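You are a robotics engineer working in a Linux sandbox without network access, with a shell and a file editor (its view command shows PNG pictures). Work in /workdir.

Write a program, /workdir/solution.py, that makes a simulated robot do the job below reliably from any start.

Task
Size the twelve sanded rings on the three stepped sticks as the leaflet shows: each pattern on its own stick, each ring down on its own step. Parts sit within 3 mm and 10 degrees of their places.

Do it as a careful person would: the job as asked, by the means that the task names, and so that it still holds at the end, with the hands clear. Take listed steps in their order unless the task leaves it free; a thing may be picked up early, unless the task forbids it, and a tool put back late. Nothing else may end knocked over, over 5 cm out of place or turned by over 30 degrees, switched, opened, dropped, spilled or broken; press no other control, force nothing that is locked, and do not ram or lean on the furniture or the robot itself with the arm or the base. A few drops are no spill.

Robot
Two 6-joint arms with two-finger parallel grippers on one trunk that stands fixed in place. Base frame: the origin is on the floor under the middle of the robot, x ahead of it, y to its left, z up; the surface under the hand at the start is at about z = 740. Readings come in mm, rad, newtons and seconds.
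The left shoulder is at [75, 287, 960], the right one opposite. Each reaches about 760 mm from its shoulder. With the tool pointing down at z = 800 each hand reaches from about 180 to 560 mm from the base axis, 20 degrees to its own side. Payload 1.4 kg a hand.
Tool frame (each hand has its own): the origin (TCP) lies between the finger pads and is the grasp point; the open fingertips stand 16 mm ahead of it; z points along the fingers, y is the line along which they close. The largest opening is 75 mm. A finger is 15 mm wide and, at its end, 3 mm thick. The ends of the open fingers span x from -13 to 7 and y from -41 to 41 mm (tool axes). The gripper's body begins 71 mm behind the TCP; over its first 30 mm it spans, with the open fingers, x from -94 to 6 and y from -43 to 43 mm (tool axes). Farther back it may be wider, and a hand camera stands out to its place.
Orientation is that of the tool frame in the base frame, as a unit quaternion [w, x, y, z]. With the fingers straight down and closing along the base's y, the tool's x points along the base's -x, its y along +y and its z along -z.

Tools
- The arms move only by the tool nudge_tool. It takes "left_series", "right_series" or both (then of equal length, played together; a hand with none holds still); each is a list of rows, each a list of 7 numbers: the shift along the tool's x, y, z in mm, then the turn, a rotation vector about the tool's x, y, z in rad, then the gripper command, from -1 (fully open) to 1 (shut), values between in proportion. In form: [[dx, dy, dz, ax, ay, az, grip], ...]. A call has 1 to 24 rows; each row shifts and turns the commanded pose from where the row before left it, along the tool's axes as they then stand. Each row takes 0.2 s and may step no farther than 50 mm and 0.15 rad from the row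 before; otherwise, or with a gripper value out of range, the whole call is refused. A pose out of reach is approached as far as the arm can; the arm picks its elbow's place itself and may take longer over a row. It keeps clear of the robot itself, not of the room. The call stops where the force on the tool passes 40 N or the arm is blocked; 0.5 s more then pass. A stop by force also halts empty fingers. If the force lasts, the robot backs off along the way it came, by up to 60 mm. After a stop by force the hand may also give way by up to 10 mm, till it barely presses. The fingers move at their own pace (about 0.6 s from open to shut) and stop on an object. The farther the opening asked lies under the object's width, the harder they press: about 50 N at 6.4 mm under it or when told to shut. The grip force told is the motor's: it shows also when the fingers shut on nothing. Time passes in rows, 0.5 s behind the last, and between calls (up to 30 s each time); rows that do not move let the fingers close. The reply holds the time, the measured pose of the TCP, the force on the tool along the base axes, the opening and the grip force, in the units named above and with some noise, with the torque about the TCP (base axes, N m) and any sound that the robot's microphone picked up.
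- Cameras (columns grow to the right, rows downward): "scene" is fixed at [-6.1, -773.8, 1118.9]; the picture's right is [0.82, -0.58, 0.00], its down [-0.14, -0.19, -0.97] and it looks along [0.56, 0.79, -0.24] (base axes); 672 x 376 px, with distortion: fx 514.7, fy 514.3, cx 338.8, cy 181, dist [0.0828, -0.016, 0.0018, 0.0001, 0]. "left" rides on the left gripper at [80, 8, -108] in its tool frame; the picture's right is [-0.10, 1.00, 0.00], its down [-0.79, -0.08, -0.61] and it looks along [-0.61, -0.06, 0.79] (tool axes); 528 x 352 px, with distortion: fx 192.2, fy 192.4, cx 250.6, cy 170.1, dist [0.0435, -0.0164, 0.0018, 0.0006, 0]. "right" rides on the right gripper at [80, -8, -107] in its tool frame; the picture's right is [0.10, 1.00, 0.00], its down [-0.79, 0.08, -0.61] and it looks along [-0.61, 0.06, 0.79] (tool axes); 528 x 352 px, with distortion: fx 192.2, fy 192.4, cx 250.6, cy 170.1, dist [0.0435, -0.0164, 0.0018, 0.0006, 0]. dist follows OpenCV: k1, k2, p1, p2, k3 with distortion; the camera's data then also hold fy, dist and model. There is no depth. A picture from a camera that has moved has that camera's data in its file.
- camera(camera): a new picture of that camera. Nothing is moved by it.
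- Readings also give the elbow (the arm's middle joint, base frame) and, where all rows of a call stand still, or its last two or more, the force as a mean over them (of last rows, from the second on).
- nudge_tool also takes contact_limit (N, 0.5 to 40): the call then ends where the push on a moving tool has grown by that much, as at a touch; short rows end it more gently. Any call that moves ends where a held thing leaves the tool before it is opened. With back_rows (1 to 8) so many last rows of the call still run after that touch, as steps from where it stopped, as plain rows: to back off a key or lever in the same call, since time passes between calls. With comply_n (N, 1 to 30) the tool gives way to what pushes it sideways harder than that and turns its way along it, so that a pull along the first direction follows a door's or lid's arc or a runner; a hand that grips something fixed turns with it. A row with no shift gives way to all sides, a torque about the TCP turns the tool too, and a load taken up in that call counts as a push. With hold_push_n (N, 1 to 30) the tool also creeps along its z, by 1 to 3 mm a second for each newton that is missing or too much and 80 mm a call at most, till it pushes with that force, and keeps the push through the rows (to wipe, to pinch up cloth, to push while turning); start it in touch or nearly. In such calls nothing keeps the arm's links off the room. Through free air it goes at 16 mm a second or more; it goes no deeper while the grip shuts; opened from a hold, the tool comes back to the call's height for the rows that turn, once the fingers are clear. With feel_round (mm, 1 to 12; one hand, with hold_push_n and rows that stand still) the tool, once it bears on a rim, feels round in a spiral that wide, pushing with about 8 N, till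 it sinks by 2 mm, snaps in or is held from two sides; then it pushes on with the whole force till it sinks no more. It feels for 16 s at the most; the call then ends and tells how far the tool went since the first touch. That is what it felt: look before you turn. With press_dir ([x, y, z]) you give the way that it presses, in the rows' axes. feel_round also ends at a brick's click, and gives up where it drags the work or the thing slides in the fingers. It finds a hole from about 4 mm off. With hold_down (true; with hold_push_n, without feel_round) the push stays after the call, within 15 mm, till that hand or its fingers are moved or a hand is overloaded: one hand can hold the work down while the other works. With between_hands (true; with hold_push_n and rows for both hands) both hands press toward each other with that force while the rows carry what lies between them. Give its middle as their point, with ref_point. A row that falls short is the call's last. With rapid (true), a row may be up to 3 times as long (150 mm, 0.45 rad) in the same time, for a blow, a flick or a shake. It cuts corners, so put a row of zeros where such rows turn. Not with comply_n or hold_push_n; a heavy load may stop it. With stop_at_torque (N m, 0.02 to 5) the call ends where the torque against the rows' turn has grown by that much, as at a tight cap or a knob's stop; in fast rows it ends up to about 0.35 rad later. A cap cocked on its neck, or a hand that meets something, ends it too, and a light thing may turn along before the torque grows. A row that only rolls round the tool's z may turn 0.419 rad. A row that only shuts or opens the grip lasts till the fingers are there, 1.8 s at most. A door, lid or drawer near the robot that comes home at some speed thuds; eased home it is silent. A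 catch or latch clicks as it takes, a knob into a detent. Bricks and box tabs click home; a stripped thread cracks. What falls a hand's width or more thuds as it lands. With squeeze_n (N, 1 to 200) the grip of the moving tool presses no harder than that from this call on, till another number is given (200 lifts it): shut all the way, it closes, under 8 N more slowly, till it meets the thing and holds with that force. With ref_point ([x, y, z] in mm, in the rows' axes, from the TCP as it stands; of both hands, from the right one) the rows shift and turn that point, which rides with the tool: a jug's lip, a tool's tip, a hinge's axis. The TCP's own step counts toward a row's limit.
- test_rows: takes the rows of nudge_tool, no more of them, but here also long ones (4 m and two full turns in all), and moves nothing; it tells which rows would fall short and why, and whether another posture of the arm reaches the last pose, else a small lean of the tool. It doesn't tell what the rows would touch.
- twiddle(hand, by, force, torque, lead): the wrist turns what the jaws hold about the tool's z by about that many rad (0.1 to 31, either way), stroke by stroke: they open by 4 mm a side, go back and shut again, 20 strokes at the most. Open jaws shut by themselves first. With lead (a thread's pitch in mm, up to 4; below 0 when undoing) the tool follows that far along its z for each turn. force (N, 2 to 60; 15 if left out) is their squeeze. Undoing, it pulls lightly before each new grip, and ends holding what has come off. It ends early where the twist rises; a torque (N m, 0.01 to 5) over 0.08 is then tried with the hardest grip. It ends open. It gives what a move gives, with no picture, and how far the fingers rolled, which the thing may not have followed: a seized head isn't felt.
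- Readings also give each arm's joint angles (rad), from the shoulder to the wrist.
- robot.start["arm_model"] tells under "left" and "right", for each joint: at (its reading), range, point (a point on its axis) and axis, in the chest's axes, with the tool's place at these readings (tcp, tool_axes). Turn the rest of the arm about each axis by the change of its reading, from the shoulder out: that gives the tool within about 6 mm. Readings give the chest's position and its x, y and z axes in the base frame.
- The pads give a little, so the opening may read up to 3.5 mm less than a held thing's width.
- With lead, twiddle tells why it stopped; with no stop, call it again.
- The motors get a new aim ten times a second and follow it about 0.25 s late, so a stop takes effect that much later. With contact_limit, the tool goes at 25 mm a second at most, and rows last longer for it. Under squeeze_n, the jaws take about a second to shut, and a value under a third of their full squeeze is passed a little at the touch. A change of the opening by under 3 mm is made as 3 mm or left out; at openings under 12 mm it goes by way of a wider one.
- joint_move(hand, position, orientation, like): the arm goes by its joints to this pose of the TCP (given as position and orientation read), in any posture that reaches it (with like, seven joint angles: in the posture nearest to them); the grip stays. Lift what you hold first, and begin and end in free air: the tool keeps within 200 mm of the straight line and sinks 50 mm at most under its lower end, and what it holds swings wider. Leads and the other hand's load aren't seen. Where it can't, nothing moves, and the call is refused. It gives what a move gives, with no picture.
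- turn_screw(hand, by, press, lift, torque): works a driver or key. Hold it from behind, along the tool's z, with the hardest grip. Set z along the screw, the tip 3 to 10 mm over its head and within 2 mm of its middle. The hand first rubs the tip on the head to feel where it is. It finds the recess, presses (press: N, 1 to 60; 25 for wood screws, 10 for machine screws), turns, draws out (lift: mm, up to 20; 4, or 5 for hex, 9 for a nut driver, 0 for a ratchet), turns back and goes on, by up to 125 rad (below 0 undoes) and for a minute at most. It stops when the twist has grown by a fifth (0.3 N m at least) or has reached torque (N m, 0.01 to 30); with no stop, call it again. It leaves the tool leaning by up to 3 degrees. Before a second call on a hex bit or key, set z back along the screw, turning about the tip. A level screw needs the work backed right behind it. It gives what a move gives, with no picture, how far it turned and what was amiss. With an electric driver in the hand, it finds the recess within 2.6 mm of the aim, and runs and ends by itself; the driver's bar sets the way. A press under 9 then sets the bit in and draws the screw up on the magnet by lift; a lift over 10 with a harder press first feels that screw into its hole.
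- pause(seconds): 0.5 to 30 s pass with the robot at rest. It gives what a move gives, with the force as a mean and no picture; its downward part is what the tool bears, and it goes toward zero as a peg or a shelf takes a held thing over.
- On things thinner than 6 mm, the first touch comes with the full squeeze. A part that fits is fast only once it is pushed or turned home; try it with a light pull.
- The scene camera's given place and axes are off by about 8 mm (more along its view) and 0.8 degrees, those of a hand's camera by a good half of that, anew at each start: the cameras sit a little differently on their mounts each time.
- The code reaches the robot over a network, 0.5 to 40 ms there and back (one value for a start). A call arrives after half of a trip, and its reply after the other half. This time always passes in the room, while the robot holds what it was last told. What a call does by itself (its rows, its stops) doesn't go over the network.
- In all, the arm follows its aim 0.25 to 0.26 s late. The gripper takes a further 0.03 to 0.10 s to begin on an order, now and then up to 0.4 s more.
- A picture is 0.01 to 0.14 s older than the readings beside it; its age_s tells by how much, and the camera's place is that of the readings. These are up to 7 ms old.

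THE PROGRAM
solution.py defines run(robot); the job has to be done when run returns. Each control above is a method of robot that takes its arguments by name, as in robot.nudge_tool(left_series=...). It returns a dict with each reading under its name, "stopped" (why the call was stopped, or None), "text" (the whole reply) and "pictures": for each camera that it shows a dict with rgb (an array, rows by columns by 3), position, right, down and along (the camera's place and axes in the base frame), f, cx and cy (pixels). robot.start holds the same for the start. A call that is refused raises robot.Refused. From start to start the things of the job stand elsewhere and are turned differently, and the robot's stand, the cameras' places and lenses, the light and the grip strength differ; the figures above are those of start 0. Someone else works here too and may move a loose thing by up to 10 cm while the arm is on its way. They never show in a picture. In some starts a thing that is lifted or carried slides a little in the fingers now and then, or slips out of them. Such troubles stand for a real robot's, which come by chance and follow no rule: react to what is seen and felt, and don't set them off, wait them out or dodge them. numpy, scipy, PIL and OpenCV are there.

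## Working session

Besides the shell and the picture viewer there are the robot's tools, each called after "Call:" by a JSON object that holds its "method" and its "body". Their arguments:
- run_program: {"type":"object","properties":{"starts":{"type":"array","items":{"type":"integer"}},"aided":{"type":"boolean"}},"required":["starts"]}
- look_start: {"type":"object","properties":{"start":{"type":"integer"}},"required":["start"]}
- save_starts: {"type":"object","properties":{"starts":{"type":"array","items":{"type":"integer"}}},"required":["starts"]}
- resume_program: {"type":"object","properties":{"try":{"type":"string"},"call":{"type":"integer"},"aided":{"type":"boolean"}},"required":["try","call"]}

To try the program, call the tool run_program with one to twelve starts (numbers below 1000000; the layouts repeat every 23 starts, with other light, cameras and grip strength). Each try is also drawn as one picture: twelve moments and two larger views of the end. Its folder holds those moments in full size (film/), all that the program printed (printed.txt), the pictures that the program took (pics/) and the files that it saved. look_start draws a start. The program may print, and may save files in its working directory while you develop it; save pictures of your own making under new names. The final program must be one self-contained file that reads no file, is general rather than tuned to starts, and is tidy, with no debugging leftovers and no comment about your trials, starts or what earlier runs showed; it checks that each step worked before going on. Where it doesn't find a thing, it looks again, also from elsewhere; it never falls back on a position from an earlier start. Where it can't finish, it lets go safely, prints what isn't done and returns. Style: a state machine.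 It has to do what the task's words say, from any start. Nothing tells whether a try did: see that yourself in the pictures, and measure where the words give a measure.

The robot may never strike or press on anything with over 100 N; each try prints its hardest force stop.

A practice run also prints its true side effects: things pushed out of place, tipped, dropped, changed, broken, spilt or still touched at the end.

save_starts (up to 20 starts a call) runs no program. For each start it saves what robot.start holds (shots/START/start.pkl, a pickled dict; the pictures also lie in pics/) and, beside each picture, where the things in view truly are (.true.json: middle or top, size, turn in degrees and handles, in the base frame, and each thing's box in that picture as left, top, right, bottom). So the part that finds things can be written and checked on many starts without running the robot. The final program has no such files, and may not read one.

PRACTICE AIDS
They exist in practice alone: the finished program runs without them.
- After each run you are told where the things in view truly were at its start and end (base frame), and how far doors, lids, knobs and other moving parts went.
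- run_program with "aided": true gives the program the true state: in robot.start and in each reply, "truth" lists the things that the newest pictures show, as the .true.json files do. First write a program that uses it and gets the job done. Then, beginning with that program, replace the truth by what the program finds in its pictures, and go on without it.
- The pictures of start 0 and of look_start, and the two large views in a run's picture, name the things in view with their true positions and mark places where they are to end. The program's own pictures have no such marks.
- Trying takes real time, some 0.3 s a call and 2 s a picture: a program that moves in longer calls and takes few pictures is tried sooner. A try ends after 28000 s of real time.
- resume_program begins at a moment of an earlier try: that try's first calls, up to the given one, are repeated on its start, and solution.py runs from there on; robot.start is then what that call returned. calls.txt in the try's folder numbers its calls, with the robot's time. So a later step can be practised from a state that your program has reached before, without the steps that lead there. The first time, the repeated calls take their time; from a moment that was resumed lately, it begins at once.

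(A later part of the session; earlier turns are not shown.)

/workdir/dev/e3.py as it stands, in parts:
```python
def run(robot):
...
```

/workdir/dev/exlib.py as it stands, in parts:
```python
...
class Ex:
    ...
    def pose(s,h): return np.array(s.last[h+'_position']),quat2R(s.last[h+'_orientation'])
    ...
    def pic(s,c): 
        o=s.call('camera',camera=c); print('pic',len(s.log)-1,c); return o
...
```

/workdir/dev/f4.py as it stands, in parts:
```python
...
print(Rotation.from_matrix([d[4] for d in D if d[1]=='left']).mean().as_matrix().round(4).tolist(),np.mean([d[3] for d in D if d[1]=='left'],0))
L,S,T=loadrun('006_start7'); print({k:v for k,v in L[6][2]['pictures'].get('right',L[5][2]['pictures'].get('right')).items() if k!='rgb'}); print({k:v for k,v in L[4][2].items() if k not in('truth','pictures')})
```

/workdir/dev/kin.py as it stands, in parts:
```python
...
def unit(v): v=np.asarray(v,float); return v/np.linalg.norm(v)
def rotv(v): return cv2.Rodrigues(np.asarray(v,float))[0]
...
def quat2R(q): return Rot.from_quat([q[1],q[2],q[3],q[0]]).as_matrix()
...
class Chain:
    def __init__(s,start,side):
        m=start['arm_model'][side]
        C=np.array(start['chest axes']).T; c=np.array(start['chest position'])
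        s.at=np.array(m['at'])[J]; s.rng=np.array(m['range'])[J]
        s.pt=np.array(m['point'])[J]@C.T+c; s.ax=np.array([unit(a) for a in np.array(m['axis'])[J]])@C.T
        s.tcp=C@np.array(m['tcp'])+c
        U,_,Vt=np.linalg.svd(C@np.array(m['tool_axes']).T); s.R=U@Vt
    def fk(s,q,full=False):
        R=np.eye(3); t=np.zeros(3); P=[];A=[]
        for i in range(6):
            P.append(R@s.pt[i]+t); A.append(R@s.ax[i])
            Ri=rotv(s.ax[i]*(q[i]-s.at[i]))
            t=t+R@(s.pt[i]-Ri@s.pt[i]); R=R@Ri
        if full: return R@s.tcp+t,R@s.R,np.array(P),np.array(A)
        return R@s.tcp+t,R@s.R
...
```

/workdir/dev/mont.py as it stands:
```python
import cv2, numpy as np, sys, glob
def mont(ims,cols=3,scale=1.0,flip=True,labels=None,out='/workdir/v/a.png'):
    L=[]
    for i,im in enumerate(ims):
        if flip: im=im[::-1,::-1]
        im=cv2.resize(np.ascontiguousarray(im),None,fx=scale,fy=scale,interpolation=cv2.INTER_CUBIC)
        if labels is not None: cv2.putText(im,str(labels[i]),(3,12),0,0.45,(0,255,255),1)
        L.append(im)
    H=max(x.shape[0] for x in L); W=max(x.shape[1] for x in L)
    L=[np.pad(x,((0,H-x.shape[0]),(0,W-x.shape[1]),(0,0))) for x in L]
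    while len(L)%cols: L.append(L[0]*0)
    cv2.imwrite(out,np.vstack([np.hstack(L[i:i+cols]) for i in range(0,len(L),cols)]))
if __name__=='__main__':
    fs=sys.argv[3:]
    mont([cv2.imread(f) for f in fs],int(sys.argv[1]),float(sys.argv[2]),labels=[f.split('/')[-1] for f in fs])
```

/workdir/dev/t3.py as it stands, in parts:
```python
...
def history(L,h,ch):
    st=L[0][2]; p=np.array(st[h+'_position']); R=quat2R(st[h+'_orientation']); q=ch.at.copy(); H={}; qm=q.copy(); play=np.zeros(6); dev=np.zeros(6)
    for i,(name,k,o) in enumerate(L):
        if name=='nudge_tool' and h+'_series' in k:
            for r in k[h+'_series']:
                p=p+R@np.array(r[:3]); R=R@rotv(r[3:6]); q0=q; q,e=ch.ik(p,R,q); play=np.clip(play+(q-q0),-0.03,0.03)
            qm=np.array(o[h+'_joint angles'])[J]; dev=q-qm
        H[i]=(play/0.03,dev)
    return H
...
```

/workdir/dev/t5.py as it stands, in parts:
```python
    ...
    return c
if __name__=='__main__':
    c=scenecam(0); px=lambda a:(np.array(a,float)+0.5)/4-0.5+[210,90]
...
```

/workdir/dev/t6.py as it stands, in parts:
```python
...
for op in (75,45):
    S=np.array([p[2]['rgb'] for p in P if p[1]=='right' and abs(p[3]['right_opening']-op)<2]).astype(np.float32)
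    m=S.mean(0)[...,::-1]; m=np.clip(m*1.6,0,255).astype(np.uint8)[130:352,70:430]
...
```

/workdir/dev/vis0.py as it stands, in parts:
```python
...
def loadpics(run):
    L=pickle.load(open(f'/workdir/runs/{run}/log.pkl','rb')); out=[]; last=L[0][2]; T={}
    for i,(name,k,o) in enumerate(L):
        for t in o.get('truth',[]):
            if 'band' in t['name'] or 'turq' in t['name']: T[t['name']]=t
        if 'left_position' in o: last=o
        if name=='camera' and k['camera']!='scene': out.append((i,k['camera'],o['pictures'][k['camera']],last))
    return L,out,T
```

```bash
cd /workdir/dev
cat > geo.py <<'E'
import numpy as np, cv2, pickle
from scipy.spatial.transform import Rotation
from kin import Chain, J, quat2R, tool_R, logr, rotv, unit
np.set_printoptions(precision=2,suppress=True,linewidth=170)
BENCH=740.0; UP=np.array([0,0,1.]); Z=2
MOUNT={'right':(np.array([79.53,-7.88,-108.44]),np.array([[-0.098,0.7867,-0.6095],[-0.9952,-0.0774,0.0601],[0.0001,0.6124,0.7905]])),
       'left':(np.array([80.15,7.91,-107.75]),np.array([[0.097,0.7868,-0.6096],[-0.9953,0.0769,-0.059],[0.0004,0.6124,0.7905]]))}
FINGER=np.array([[-50.4,2.36,-34.9],[-16.7,.1,2.07],[-4.8,.29,16.36],[5.43,.25,16],[6.22,2.58,16],[6.41,7.42,-11.66],[6.59,23.09,-49.41]])
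class Shot:
    maps={}
    def __init__(s,pic):
        h,w=pic['rgb'].shape[:2]
        K=np.array([[pic['f'],0,pic['cx']],[0,pic['fy'],pic['cy']],[0,0,1.]])
        s.f=Z*pic['f']; s.c=Z*np.array([w-1-pic['cx'],h-1-pic['cy']]); s.size=np.array([Z*w,Z*h])
        key=(pic['f'],w)
        if key not in s.maps:
            Kn=np.array([[-s.f,0,s.c[0]],[0,-s.f,s.c[1]],[0,0,1]])
            mx,my=cv2.initUndistortRectifyMap(K,np.array(pic['dist'],float),None,Kn,tuple(s.size),cv2.CV_32FC1)
            s.maps[key]=mx,my,((mx>1)&(mx<w-2)&(my>1)&(my<h-2)).astype(np.uint8)
        mx,my,s.clear=s.maps[key]
        s.rgb=cv2.remap(pic['rgb'],mx,my,cv2.INTER_CUBIC,borderMode=cv2.BORDER_REPLICATE)
        s.gray=cv2.cvtColor(s.rgb,cv2.COLOR_RGB2GRAY)
        U,_,Vt=np.linalg.svd(np.array([-np.array(pic['right']),-np.array(pic['down']),pic['along']]).T); s.R=U@Vt; s.p=np.array(pic['position'],float)
    def proj(s,X):
        c=(np.asarray(X,float)-s.p)@s.R
        return np.where(c[...,2:]>5,s.f*c[...,:2]/np.maximum(c[...,2:],5)+s.c,-1e4)
    def ray(s,uv):
        n=(np.asarray(uv,float)-s.c)/s.f
        return np.concatenate([n,np.ones(n.shape[:-1]+(1,))],-1)@s.R.T
    def onplane(s,uv,z):
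        r=s.ray(uv); return s.p+r*((z-s.p[2])/r[...,2:])
    def slope(s,X,n):
        c=(X-s.p)@s.R
        return (s.f/c[:,2:]*np.c_[n,-(n*c[:,:2]).sum(1)/c[:,2]])@s.R.T
def samp(im,uv,inter=cv2.INTER_LINEAR):
    uv=np.asarray(uv,np.float32); sh=uv.shape[:-1]; n=int(np.prod(sh))
    if n==0: return np.zeros(sh+im.shape[2:],im.dtype)
    u=np.resize(uv.reshape(-1,2),(-(-n//1024),1024,2))
    return cv2.remap(im,u,None,inter).reshape((-1,)+im.shape[2:])[:n].reshape(sh+im.shape[2:])
def normals(s,X,T,N):
    uv=s.proj(X); t=s.proj(X+0.2*T)-uv; t/=np.linalg.norm(t,axis=1,keepdims=True)+1e-9
    n=t[:,::-1]*[1,-1]; n*=np.sign(((s.proj(X+0.2*N)-uv)*n).sum(1)+1e-12)[:,None]
    return uv,t,n
def edges(s,X,T,N,pol,reach,img=None,clear=None,mincon=0.12):
    """returns index, image normal, offset px.  pol 1 step, 0 any step, 2 ridge"""
    img=s.gray.astype(np.float32) if img is None else img
    clear=s.clear if clear is None else clear
    uv,t,n=normals(s,X,T,N)
    k=np.arange(-reach-4,reach+5.)
    P=uv[:,None,None]+k[None,:,None,None]*n[:,None,None]+np.array([-2,0,2.])[None,None,:,None]*t[:,None,None]
    V=samp(img,P).mean(2); ok=samp(clear,P,cv2.INTER_NEAREST).min(2)>0
    G=(V[:,5:-1]+V[:,4:-2]-V[:,2:-4]-V[:,1:-5])/2
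    G=np.where(pol[:,None]==1,G,np.where(pol[:,None]==0,np.abs(G),V[:,3:-3]-(V[:,6:]+V[:,:-6])/2))
    okk=ok[:,6:]&ok[:,:-6]; rel=G/(V[:,3:-3]+15)
    pk=(G[:,1:-1]>=G[:,2:])&(G[:,1:-1]>G[:,:-2])&okk[:,1:-1]
    kk=k[4:-4]; sc=np.where(pk,np.tanh(rel[:,1:-1]/0.5)*np.exp(-0.5*(kk/reach)**2),0); j=sc.argmax(1); i=np.arange(len(X))
    a,b,c=G[i,j],G[i,j+1],G[i,j+2]; d=kk[j]+0.5*(a-c)/np.minimum(a-2*b+c,-1e-6)
    good=(sc[i,j]>0)&(rel[i,j+1]>mincon)&ok[:,reach+4]
    return np.flatnonzero(good),n[good],d[good]
def finger_pts(opening):
    X=[];T=[];N=[]
    for sg in (1,-1):
        W=FINGER*[1,sg,1]+[0,sg*opening/2,0]
        for k,(n,a,b) in enumerate([(6,0.35,0.95),(6,0.08,0.92),(4,0.2,0.8),(1,0.5,0.5),(6,0.12,0.9),(8,0.08,0.9)]):
            t=np.linspace(a,b,n)[:,None]; X.append(W[k]+t*(W[k+1]-W[k])); T.append(np.tile(unit(W[k+1]-W[k]),(n,1))); N.append(np.tile([0,-sg,0] if k<3 else [0.6,0,0.8] if k==3 else [0,sg,0],(n,1)))
    return np.vstack(X),np.vstack(T),np.vstack(N).astype(float)
def fit_mount(ss,h):
    p0,R0=MOUNT[h]; m=np.zeros(6); P=np.diag(1/np.array([2.5,3.5,8,.005,.005,.005])**2); B=np.kron(np.eye(2),R0)
    for reach in (24,16,10,6,4,4):
        H=P.copy(); g=-P@m
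        for s in ss:
            s.p=p0+R0@m[:3]; s.R=rotv(R0@m[3:])@R0
            X,T,N=finger_pts(s.opening); i,n,d=edges(s,X,T,N,np.ones(len(X)),reach,mincon=0.2)
            a=s.slope(X[i],n); A=-np.c_[a,np.cross(X[i]-s.p,a)]@B; w=1/(0.25+(reach/6)**2*0.1+d*d/4)
            H+=A.T@(A*w[:,None]); g+=A.T@(w*d)
        m+=np.linalg.solve(H,g)
    return p0+R0@m[:3],rotv(R0@m[3:])@R0,m
def hide(s,mp,mR):
    p,R=s.p,s.R; s.p,s.R=mp,mR; sg=1 if s.hand=='right' else -1; o=s.opening/2
    hulls=[(np.r_[FINGER,[[6.5,25.5,-52],[6.5,25.5,-63],[6.5,-3,-82],[-75,2,-70]]]+[0,o,0])*[1,sg,1],
           (np.r_[FINGER,[[6.5,24,-48],[6.5,24.5,-70],[6.5,3,-85],[-75,2,-70]]]+[0,o,0])*[1,-sg,1],
           (np.array([[6.5,24,-64],[6.5,24,-74],[6.5,-35.5,-64],[6.5,-35.5,-74]])+[0,o,0])*[1,-sg,1],
           np.array([[6.5,19,-110],[6.5,34.5,-85],[6.5,34,-73.3],[6.5,-41,-73.3],[6.5,-38,-90],[6.5,-22,-110]])*[1,sg,1]]
    m=np.zeros_like(s.clear)
    for H in hulls: cv2.fillConvexPoly(m,cv2.convexHull(s.proj(H).round().astype(np.int32)),1)
    s.clear=s.clear*(1-cv2.dilate(m,np.ones((7,7),np.uint8))); s.p,s.R=p,R
def loadrun(run,cal=True):
    L=pickle.load(open(f'/workdir/runs/{run}/log.pkl','rb')); out=[]; last=L[0][2]; T={}; qs={'left':[],'right':[]}
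    for i,(name,k,o) in enumerate(L):
        for t in o.get('truth',[]):
            if 'band' in t['name'] or 'turq' in t['name']: T[t['name']]=t
        if 'left_position' in o:
            last=o
            for h in qs: qs[h].append(np.array(last[h+'_joint angles'])[J])
        if name=='camera' and k['camera']!='scene':
            s=Shot(o['pictures'][k['camera']]); s.i=i; s.hand=h=k['camera']; s.opening=last[h+'_opening']; s.q=qs[h][-1]; s.qs=list(qs[h])
            s.tp=np.array(last[h+'_position']); s.tR=quat2R(last[h+'_orientation']); s.p0=s.p.copy(); s.R0=s.R.copy(); out.append(s)
    if cal:
      for h in qs:
        ss=[s for s in out if s.hand==h]; mp,mR,m=fit_mount(ss[:2] if run[:3]!='005' else ss,h)
        for s in ss: s.mp,s.mR=mp,mR; s.p=s.tp+s.tR@mp; s.R=s.tR@mR; s.p0=s.p.copy(); s.R0=s.R.copy(); hide(s,mp,mR)
    return [(n,k,{a:b for a,b in o.items() if a!='pictures'}) for n,k,o in L],out,T
E
cat > t7.py <<'E'
from geo import *
from mont import mont
ims=[]
for r in ('006_start15','005_start3'):
  L,S,T=loadrun(r)
  for s in (S[1],S[4],S[-3]):
    im=s.rgb[...,::-1].copy(); im[cv2.morphologyEx(s.clear,cv2.MORPH_GRADIENT,np.ones((3,3)))>0]=(0,0,255); ims.append(im[:480,150:950]); print(s.mp)
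mont(ims,3,0.65,False)
print(T)
E
python3 t7.py | cut -c1-400
```

```text
[  83.97   -9.1  -111.  ]
[  83.97   -9.1  -111.  ]
[ 68.84   9.62 -95.99]
[  85.96   -8.53 -114.12]
[  85.96   -8.53 -114.12]
[  73.93    7.65 -102.2 ]
{'largest plain band': {'name': 'largest plain band', 'centre': [515.0, 89.0, 745.0], 'size': [25.0, 25.0, 10.0], 'yaw': -92.0, 'tilt': 0, 'foot_top_z': [740.0, 750.0]}, 'large plain band': {'name': 'large plain band', 'centre': [384.0, 40.0, 745.0], 'size': [23.0, 23.0, 10.0], 'yaw': -141.0, 'tilt': 0, 'foot_top_z': [740.0, 749.0]}, 'medium plain band': {'name': 'medium plain band', 'centre': [60
```

View /workdir/v/a.png

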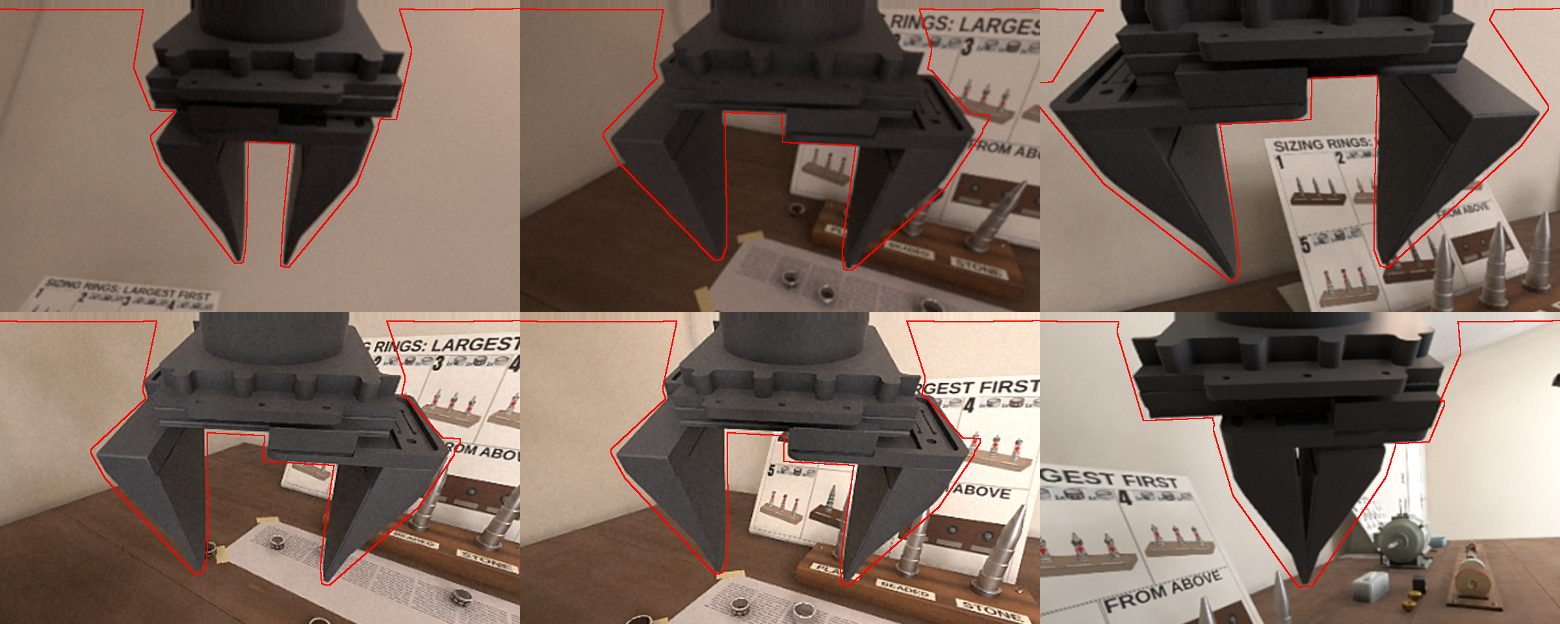

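```bash
cd /workdir/dev; cat > fix.py <<'E'
from geo import *
def rz(a): return rotv([0,0,a])
def outline(C,step,trim,inward=1,pol=1,skip=(),face=UP):
    C=np.asarray(C,float); out=[]; mid=C.mean(0)
    for k in range(len(C)):
        a,b=C[k],C[(k+1)%len(C)]; l=np.linalg.norm(b-a)
        if k in skip: continue
        t=(b-a)/l; n=np.cross(face,t); n*=inward*np.sign(n@(mid-a))
        m=step[k] if np.ndim(step) else step
        for u in (np.linspace(trim,l-trim,m) if m>1 else [l/2]): out.append(np.r_[a+u*t,t,n,pol])
    return np.array(out)
def rect(x0,x1,y0,y1,z): return [[x0,y0,z],[x1,y0,z],[x1,y1,z],[x0,y1,z]]
DIM=dict(pa=65,pb=225,pz=0.4, top=24,lx=-38,la=9,lb=33,pitch=85.5,back=33, lean=0.55,lw=206,lh=300,l0=0,
  r0=54,r1=189,r2=44,r3=90, h0=-77.6,h1=79,h2=39.6,h3=59,h4=40,h5=49.5,h6=25.3,h7=31,h8=-92.4,h9=52.5,h10=-92.4,h11=62,
  s0=-182.9,s1=210.7,s2=-104.6,s3=197.7,s4=-104.6,s5=191.5,s6=-113.4,s7=180,s8=-191.9,s9=194,s10=-191.9,s11=200,du=98.5,dv=132)
def paper(d): return outline(rect(-d['pa'],d['pa'],-d['pb'],d['pb'],d['pz']),[8,24,8,24],28)
def stand(d): return np.vstack([outline(rect(d['lx']-d['la'],d['lx']+d['la'],y-d['lb'],y+d['lb'],d['top']),[3,7,3,7],4) for y in np.array([-1,0,1])*d['pitch']])
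def leaflet(d):
    up=np.array([np.sin(d['lean']),0,np.cos(d['lean'])]); ri=np.array([0,-1.,0]); face=np.cross(ri,up); B=np.array([ri,up])
    g=lambda c,n:np.array([d[c+str(i)] for i in range(n)])
    r=g('r',4); small=g('s',12).reshape(6,2)
    o=[outline(np.array([[r[0],r[2]],[r[1],r[2]],[r[1],r[3]],[r[0],r[3]]])@B,[8,4,8,4],5,-1,face=face),outline(g('h',12).reshape(6,2)@B,[8,1,2,8,1,2],4,-1,face=face),
       outline(np.array([[-d['lw'],d['l0']],[d['lw'],d['l0']],[d['lw'],d['lh']],[-d['lw'],d['lh']]])@B,[12,12,12,12],8,face=face)]
    for du,dv in ((0,0),(1,0),(2,0),(3,0),(0,1)): o.append(outline((small+[du*d['du'],-dv*d['dv']])@B,[4,1,1,4,1,1],4,-1,face=face))
    return np.vstack(o)
PARTS=[paper,stand,leaflet]
def place(M,pose):
    R=rz(pose[2]); return M[:,:3]@R.T+[pose[0],pose[1],BENCH],M[:,3:6]@R.T,M[:,6:9]@R.T,M[:,9]
def search(shots,M,centre,span,step,off):
    """grid search of a fixture's place by contrast across its outline"""
    best=(-9,None); imgs=[cv2.GaussianBlur(np.log(s.gray.astype(np.float32)+15),(0,0),off/2) for s in shots]
    g=np.stack(np.meshgrid(*[np.arange(-a,a+1,step) for a in span[:2]],[0]),-1).reshape(-1,1,3)
    for yaw in np.arange(-span[2],span[2]+.01,0.04)+centre[2]:
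        X,T,N,_=place(M,[*centre[:2],yaw]); sc=0
        for s,im in zip(shots,imgs):
            a,b=s.proj(X+g+off*N),s.proj(X+g-off*N)
            ok=samp(s.clear,a,cv2.INTER_NEAREST)*samp(s.clear,b,cv2.INTER_NEAREST)
            sc=sc+(np.tanh((samp(im,a)-samp(im,b))/0.6)*ok).mean(1)/len(shots)
        k=sc.argmax()
        if sc[k]>best[0]: best=(sc[k],np.r_[centre[:2]+g[k,0,:2],yaw])
    return best
def draw(s,models,poses,sc=1):
    im=s.rgb[...,::-1].copy()
    for M,p,c in zip(models,poses,[(0,0,255),(255,0,0),(0,200,0)]):
        if p is None: continue
        for u in s.proj(place(M,p)[0]): cv2.circle(im,(int(round(u[0])),int(round(u[1]))),2,c,-1)
    return im
E
cat > t7.py <<'E'
from fix import *
from mont import mont
import time
ims=[]; Ms=[f(DIM) for f in PARTS]
for r in (2,7,9,10,15,16,20,22):
  L,S,T=loadrun('006_start%d'%r); s=S[5]; t=time.time()
  o=[search([s],Ms[0],np.array([490,0,0.]),[80,100,.25],6,8),search([s],Ms[1],np.array([635,0,0.]),[70,100,.25],3,3),search([s],Ms[2],np.array([700,0,0.]),[70,200,.25],5,5)]
  print(r,o,time.time()-t); ims.append(draw(s,Ms,[x[1] for x in o]))
mont(ims,3,0.55,False)
E
python3 t7.py | cut -c1-400
```

```text
2 [(np.float32(0.4207869), array([512.  , -58.  ,  -0.05])), (np.float32(0.29606682), array([670.  , -55.  ,  -0.13])), (np.float32(0.117958084), array([770.  , -85.  ,  -0.17]))] 0.8503439426422119
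7 [(np.float32(0.5571958), array([494.  ,  38.  ,  -0.01])), (np.float32(0.5030195), array([640.  ,  53.  ,  -0.01])), (np.float32(0.18935731), array([695.  ,  60.  ,   0.03]))] 0.8341763019561768
9 [(np.float32(0.4995437), array([494.  ,  44.  ,  -0.01])), (np.float32(0.48208576), array([643.  ,  56.  ,  -0.01])), (np.float32(0.19476824), array([740.  ,  50.  ,   0.07]))] 0.790764331817627
10 [(np.float32(0.60367435), array([482.  , -28.  ,   0.07])), (np.float32(0.5653086), array([616.  , -13.  ,   0.07])), (np.float32(0.16382368), array([690.  ,  60.  ,  -0.01]))] 0.8139073848724365
15 [(np.float32(0.57151216), array([488.  , -58.  ,  -0.01])), (np.float32(0.66977024), array([628.  , -58.  ,  -0.01])), (np.float32(0.18012644), array([690.  , -65.  ,   0.07]))] 0.8381836414337158
16 [(np.float32(0.51632565), array([488.  , -52.  ,  -0.05])), (np.float32(0.76327866), array([625.  , -64.  ,  -0.05])), (np.float32(0.19410282), array([675.  ,  30.  ,   0.19]))] 0.8535819053649902
20 [(np.float32(0.45944238), array([494.  , -46.  ,   0.07])), (np.float32(0.48703092), array([643.  , -37.  ,   0.07])), (np.float32(0.16826594), array([765.  , -95.  ,   0.19]))] 0.7946925163269043
22 [(np.float32(0.624323), array([548.  ,  32.  ,  -0.09])), (np.float32(0.33526337), array([694.  ,  41.  ,  -0.13])), (np.float32(0.20197548), array([755.  , -50.  ,  -0.25]))] 0.7924520969390869
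```

View /workdir/v/a.png

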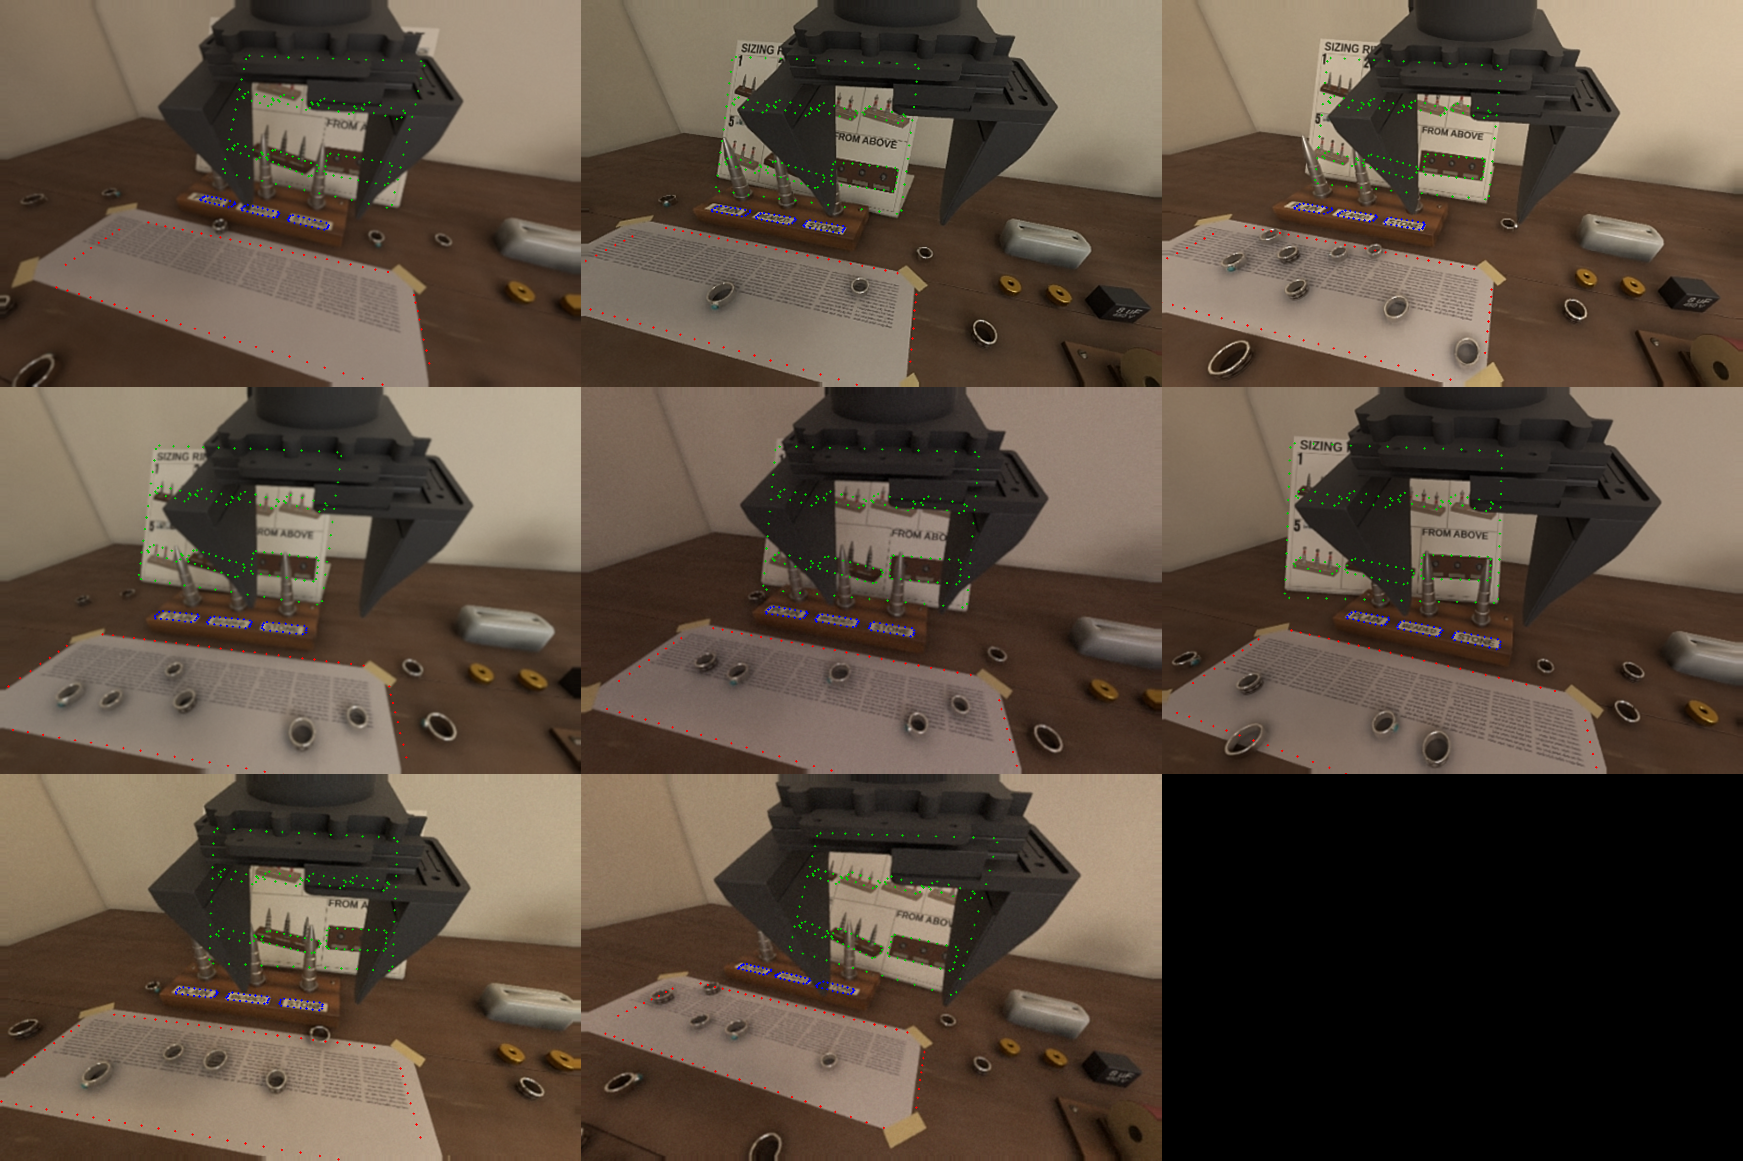

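```bash
cd /workdir/dev; cat > loc.py <<'E'
from fix import *
from scipy.linalg import block_diag
SIG=np.r_[[0.025]*6,[0.015]*6,[0.005]*6,[1.5]*3,[.004]*3]
WHITE=np.array([3,3,3,3,3,3])*1e-3
def slack(qs):
    s=np.zeros(6)
    for a,b in zip(qs,qs[1:]): s=np.clip(s+(b-a)/0.008,-1,1)
    return s
class Locator:
    def __init__(s,start,models):
        s.ch={h:Chain(start,h) for h in ('left','right')}; n=len(SIG); s.sl={'left':slice(9,9+n),'right':slice(9+n,9+2*n)}
        s.x=np.zeros(9+2*n); s.P=np.diag(np.r_[np.ones(9),SIG,SIG]**2); s.models=models; s.known=[False]*3; s.rng=np.random.default_rng(0)
    def predict(s,sh):
        ch=s.ch[sh.hand]; w=s.x[s.sl[sh.hand]]
        F=np.hstack([np.eye(6),np.diag(sh.q-np.array([0.9,1.2,1.2,1.0,1.57,0.8])*0-ch.at),np.diag(slack(sh.qs))])
        p,R,P,A=ch.fk(sh.q+F@w[:18],True)
        sh.p=p+R@(sh.mp+w[18:21]); sh.R=R@rotv(w[21:24])@sh.mR
        Jq=np.vstack([np.cross(A,sh.p-P).T,A.T]); G=np.zeros((15,len(s.x))); G[:6,s.sl[sh.hand]]=np.hstack([Jq@F,block_diag(R,R)]); G[6:,:9]=np.eye(9)
        S=G@s.P@G.T; S[:6,:6]+=(Jq*WHITE**2)@Jq.T+np.diag([.4]*3+[.001]*3)**2
        return G,S
    def marks(s,z):
        out=[]
        for k,M in enumerate(s.models):
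            if not s.known[k]: continue
            pose=s.x[3*k:3*k+3]+z[6+3*k:9+3*k]; X,T,N,pol=place(M,pose); D=np.zeros((len(X),3,9))
            D[:,0,3*k]=D[:,1,3*k+1]=1; D[:,:,3*k+2]=np.cross(UP,X-[*pose[:2],0]); out.append((X,T,N,pol,D))
        return [np.concatenate(a) for a in zip(*out)]
    def add(s,k,pose,sig=(25,25,.08)):
        s.x[3*k:3*k+3]=pose; i=slice(3*k,3*k+3); s.P[i,:]=0; s.P[:,i]=0; s.P[i,i]=np.diag(sig)**2; s.known[k]=True
    def locate(s,sh,commit=True):
        G,S=s.predict(sh); p0,R0=sh.p,sh.R; Si=np.linalg.inv(S); z=np.zeros(15); img=sh.gray.astype(np.float32); lg=np.log(img+15)
        def jac(X,D,n):
            a=sh.slope(X,n); return np.c_[-a,-np.cross(X-sh.p,a),np.einsum('ki,kij->kj',a,D)]
        def put(z): sh.p=p0+z[:3]; sh.R=rotv(z[3:6])@R0
        C=S.copy(); spread0=None
        for it in range(12):
            put(z); X,T,N,pol,D=s.marks(z); uv,t,n=normals(sh,X,T,N); v=(samp(sh.clear,uv,cv2.INTER_NEAREST)>0)&(pol==1)
            if v.sum()<8: break
            A=np.stack([jac(X[v],D[v],np.tile(e,(v.sum(),1))) for e in np.eye(2)],1); An=np.einsum('ki,kij->kj',n[v],A)
            spread=np.sqrt(np.percentile(((An@C)*An).sum(1),80)); spread0=spread0 or spread
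            if spread<2: break
            off=np.clip(spread*0.6,3,10); im=cv2.GaussianBlur(lg,(0,0),off/2)
            dz=s.rng.multivariate_normal(np.zeros(15),C*(2 if it==0 else 1),600,method='cholesky'); U=uv[v]+np.einsum('kij,hj->hki',A,dz)
            a,b=U+off*n[v],U-off*n[v]; ok=samp(sh.clear,a,cv2.INTER_NEAREST)*samp(sh.clear,b,cv2.INTER_NEAREST)
            sc=(np.tanh((samp(im,a)-samp(im,b))/0.6)*ok).sum(1)-0.5*(((z+dz)@Si)*(z+dz)).sum(1)
            e=dz[np.argsort(-sc)[:40]]; z=z+e.mean(0); C=0.8*np.cov(e.T)+0.2*C
        for reach in (10,7,5,4,4):
            put(z); X,T,N,pol,D=s.marks(z); i,n,d=edges(sh,X,T,N,pol,reach,img); A=jac(X[i],D[i],n); dz=np.zeros(15)
            for _ in range(3):
                r=d-A@dz; w=1/(1+(r/(reach/4))**2)**2 if _ else 1/(1+(r/(reach/2))**2)
                H=Si+A.T@(A*w[:,None]); dz=np.linalg.solve(H,A.T@(w*d)-Si@z)
            z=z+dz
        put(z); seen=(samp(sh.clear,sh.proj(X),cv2.INTER_NEAREST)>0).sum(); Cp=np.linalg.inv(H); sh.C=Cp[:6,:6]
        sh.info=(spread0,seen,(np.abs(r)<1).sum(),np.median(np.abs(r)) if len(r) else 0,z@Si@z)
        if commit:
            K=s.P@G.T@Si; s.x=s.x+K@z; s.P=s.P-K@(S-Cp)@K.T; s.P=(s.P+s.P.T)/2
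def boot(L,S,Ms,first):
    lo=Locator(L[0][2],Ms); s=first; lo.predict(s)
    lo.add(0,search([s],Ms[0],np.array([490,0,0.]),[80,100,.25],6,8)[1]); lo.locate(s,False)
    lo.add(0,search([s],Ms[0],np.array([490,0,0.]),[80,100,.25],4,4)[1])
    lo.add(1,search([s],Ms[1],np.array([635,0,0.]),[80,100,.25],3,3)[1]); lo.locate(s)
    return lo
if __name__=='__main__':
    import sys,time
    from mont import mont
    Ms=[f(DIM) for f in PARTS]
    for r in sys.argv[1:]:
        L,S,T=loadrun(r); S=[s for s in S if s.tp[2]<1030 or r[:3]=='005']
        lo=boot(L,S,Ms,S[3] if r[:3]=='006' else S[0]); t=time.time()
        for s in S: lo.locate(s)
        o=search(S[::2],Ms[2],np.array([700,0,0.]),[60,200,.3],5,5); lo.add(2,o[1],(8,8,.04)); print(o)
        for s in S: lo.locate(s)
        print(r,lo.x[:9],time.time()-t); print(np.array([s.info for s in S],float).T)
        pickle.dump(([(s.i,s.p,s.R) for s in S],lo.x[:9]),open(f'../runs/{r}/poses.pkl','wb'))
    mont([draw(s,Ms,lo.x[:9].reshape(3,3)) for s in S[::len(S)//9][:9]],3,0.55,False)
E
python3 loc.py 006_start2 006_start20 | cut -c1-200
```

```text
(np.float32(0.15777773), array([655.  , -95.  ,  -0.02]))
006_start2 [458.63 -74.17  -0.04 594.71 -79.83  -0.04 659.2  -98.09  -0.03] 4.819951772689819
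[[  6.09   3.51   3.98   3.87   3.52   5.39   4.95   4.27   3.47   4.46   3.55   3.7    4.31   3.69   5.33   5.01   4.13   3.46]
 [159.   187.   157.   162.   199.   213.   192.   200.   180.   207.   152.   175.   202.   196.   201.   209.   203.   198.  ]
 [106.   106.    51.    98.   102.    64.    68.   106.    93.   116.   102.   115.   109.    96.    70.   108.   124.   110.  ]
 [  0.44   0.65   0.6    0.52   0.56   1.03   1.     0.46   0.65   0.54   0.47   0.51   0.51   0.61   1.05   0.72   0.32   0.34]
 [  0.62  11.32  27.19   0.84   4.06  28.3    4.47   5.47  16.44   0.59   0.93   2.62   1.76   1.36   9.27   6.5    1.83   0.89]]
(np.float32(0.12245227), array([ 670.  , -100.  ,   -0.02]))
006_start20 [ 464.14  -66.93   -0.02  600.54  -70.04   -0.02  680.43 -119.81   -0.01] 4.841080904006958
[[  6.18   3.73   4.22   4.09   3.84   5.86   5.4    4.19   3.83   4.69   3.74   3.82   4.51   4.01   5.69   5.34   4.35   3.69]
 [156.   181.   172.   157.   187.   211.   190.   190.   178.   172.   150.   150.   176.   182.   184.   192.   196.   174.  ]
 [110.   108.     6.    97.   102.    76.    74.   108.   101.   108.   116.    98.   103.    99.    69.    96.   118.    99.  ]
 [  0.5    0.52   1.86   0.66   0.58   1.     0.96   0.55   0.36   0.45   0.43   0.65   0.55   0.58   0.83   0.71   0.33   0.45]
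 [  8.18   4.79   0.72   2.39   2.33  10.59   9.16   4.86   2.64   1.1    4.16   5.54   3.1    2.9    5.17   2.45   2.92   2.63]]
```

View /workdir/v/a.png

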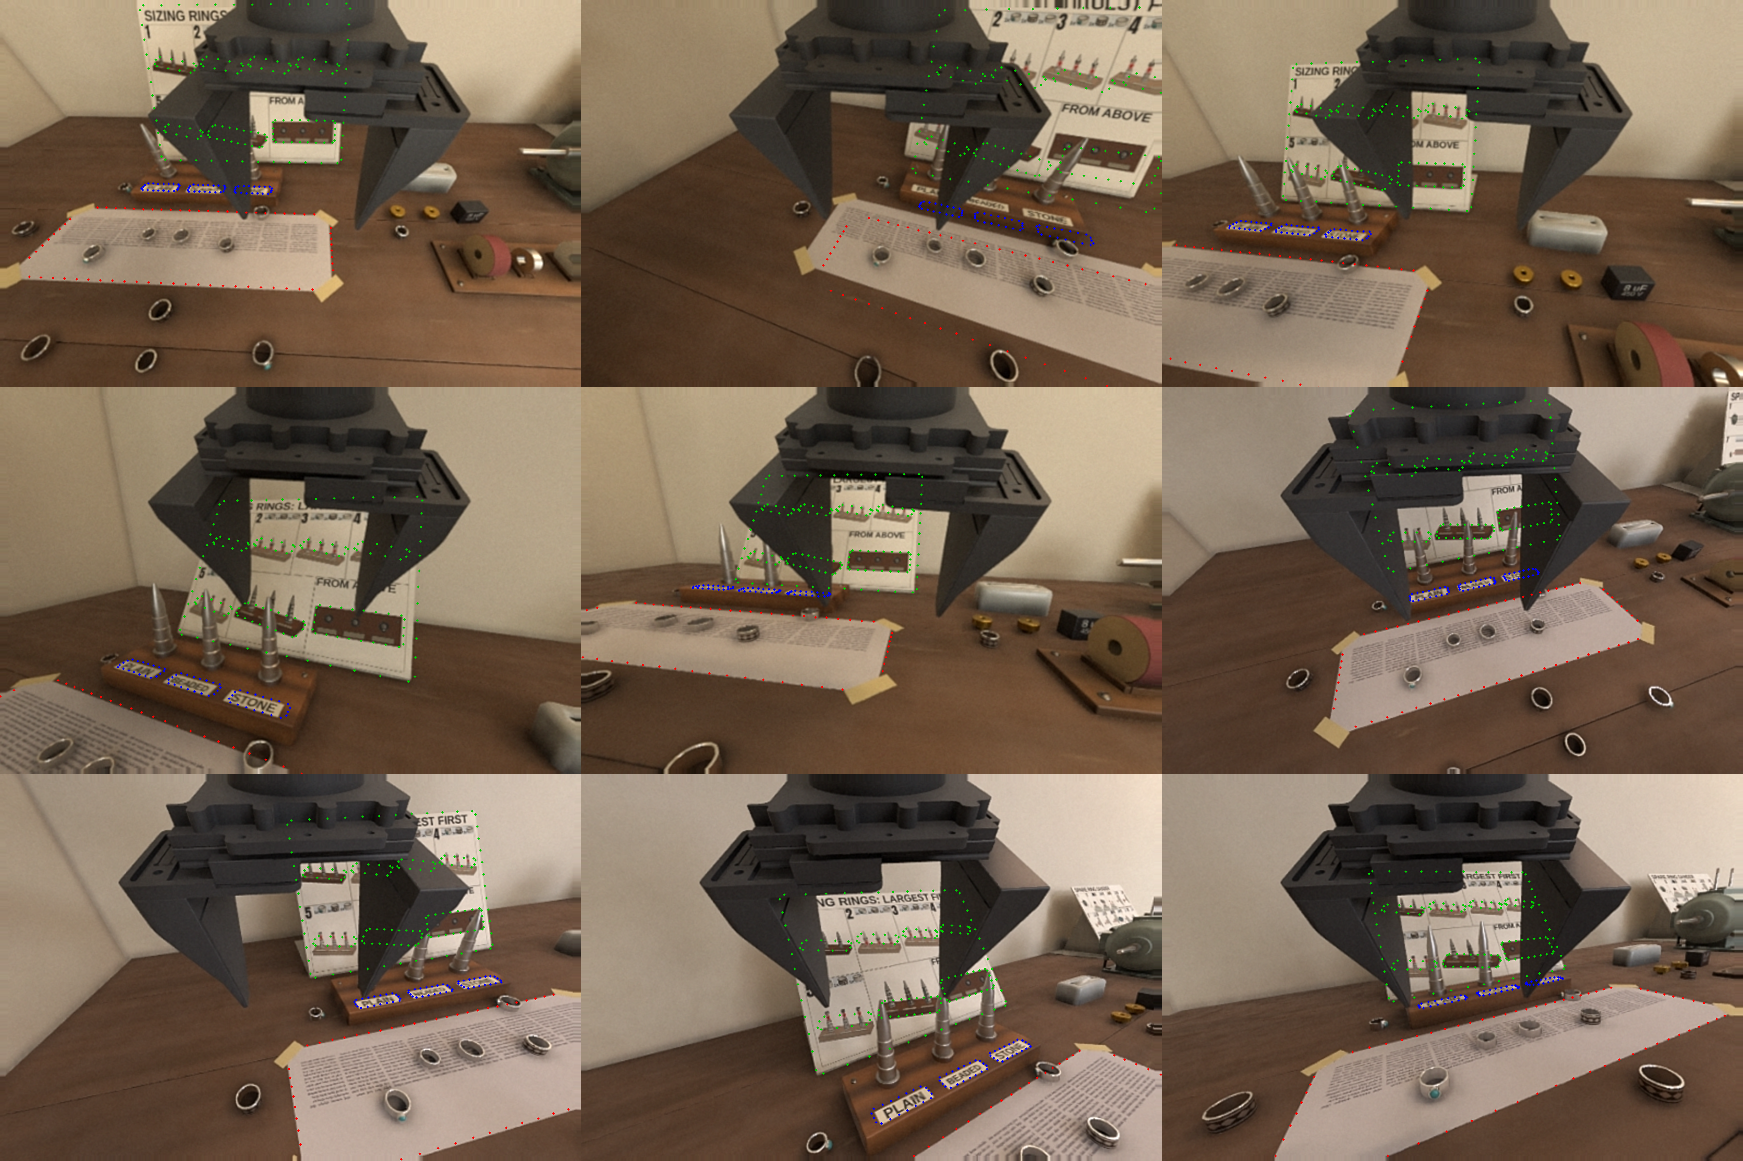

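```bash
cd /workdir/dev; python3 - <<'E'
s=open('loc.py').read()
s=s.replace("""    def locate(s,sh,commit=True):
        G,S=s.predict(sh);""","""    def locate(s,sh,commit=True):
        res=[]
        for wide in (1,4,10,10):
            s.locate1(sh,False,wide); res.append((sh.info[2],-wide))
            if sh.info[2]>0.42*sh.info[1] and sh.info[4]<30: break
        s.locate1(sh,commit and max(res)[0]>0.3*sh.info[1],-max(res)[1]); sh.info+=(-max(res)[1],)
    def locate1(s,sh,commit,wide):
        s.rng=np.random.default_rng(wide)
        G,S=s.predict(sh,wide);""").replace("def predict(s,sh):","def predict(s,sh,wide=1):").replace("(Jq*WHITE**2)","(Jq*(wide*WHITE)**2)")
open('loc.py','w').write(s)
E
(OMP_NUM_THREADS=1 python3 loc.py 006_start{2,7,9,10,15,16,20,22} | grep 006 &  OMP_NUM_THREADS=1 python3 loc.py 005_start{0,1,3,21} | grep -v '^ ' | cut -c1-150; wait)
```

```text
006_start2 [460.41 -71.76  -0.03 596.46 -77.22  -0.03 660.55 -94.78  -0.03] 6.855621099472046
006_start7 [476.44  28.16  -0.03 612.99  24.51  -0.02 671.86  43.37  -0.12] 6.736294507980347
006_start9 [460.    40.51   0.01 596.54  41.83   0.01 682.74  48.57  -0.  ] 5.71696400642395
006_start10 [472.41  -5.97   0.   607.83  -6.3    0.   679.95  66.88  -0.08] 6.36644721031189
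006_start15 [470.65 -60.52  -0.   606.71 -61.06   0.   664.04 -60.71   0.01] 6.297404050827026
006_start16 [481.75 -72.21  -0.03 618.02 -76.45  -0.03 670.68  18.47   0.17] 6.410089492797852
006_start20 [ 464.03  -66.23   -0.02  600.46  -69.1    -0.02  680.16 -119.36   -0.  ] 6.293903589248657
006_start22 [523.62  32.    -0.01 659.61  29.44  -0.01 724.24 -45.03  -0.13] 5.612913370132446
(np.float32(0.13865641), array([ 670.  , -130.  ,   -0.06]))
005_start0 [ 472.47  -18.35   -0.02  608.9   -20.57   -0.02  671.44 -131.69   -0.07] 20.20174527168274
[[  5.05   4.45   4.29   4.79   4.22   3.8    3.46   4.75   5.99   4.87   4.47   4.6    4.08  16.73   4.1   43.67   4.52   4.23  18.25   5.06  43.48  
(np.float32(0.11250501), array([725. ,  80. ,   0.1]))
005_start1 [509.37  94.71   0.02 646.09  97.24   0.02 718.88  76.31   0.11] 18.203814268112183
[[  5.05   3.39   3.23   4.69   4.92   5.04   4.02   3.82  19.68   3.37   4.07   3.98   4.44   3.57   4.32   3.8    3.39   4.26   4.07   3.37  55.66  
(np.float32(0.10414804), array([675.  ,  50.  ,  -0.02]))
005_start3 [480.22   4.23   0.03 616.88   8.34   0.03 668.47  82.64   0.01] 17.90469741821289
[[  5.81   3.76   5.6    4.33   3.87   5.21   3.42   4.08   4.38   4.9    3.46   3.99   3.11   4.08  21.51   4.23  17.62   4.24   3.7    3.28  50.62  
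(np.float32(0.09456702), array([670.  , 135.  ,   0.06]))
005_start21 [468.67  84.26   0.   605.05  85.78   0.   664.   145.8    0.09] 18.75962734222412
[[  5.98   4.35   3.94   4.02   4.61   4.05   5.21   3.16   5.32   4.12   4.7    2.52   4.81   3.08   3.49   3.79   3.8    3.36   4.21   4.57  20.28  
```

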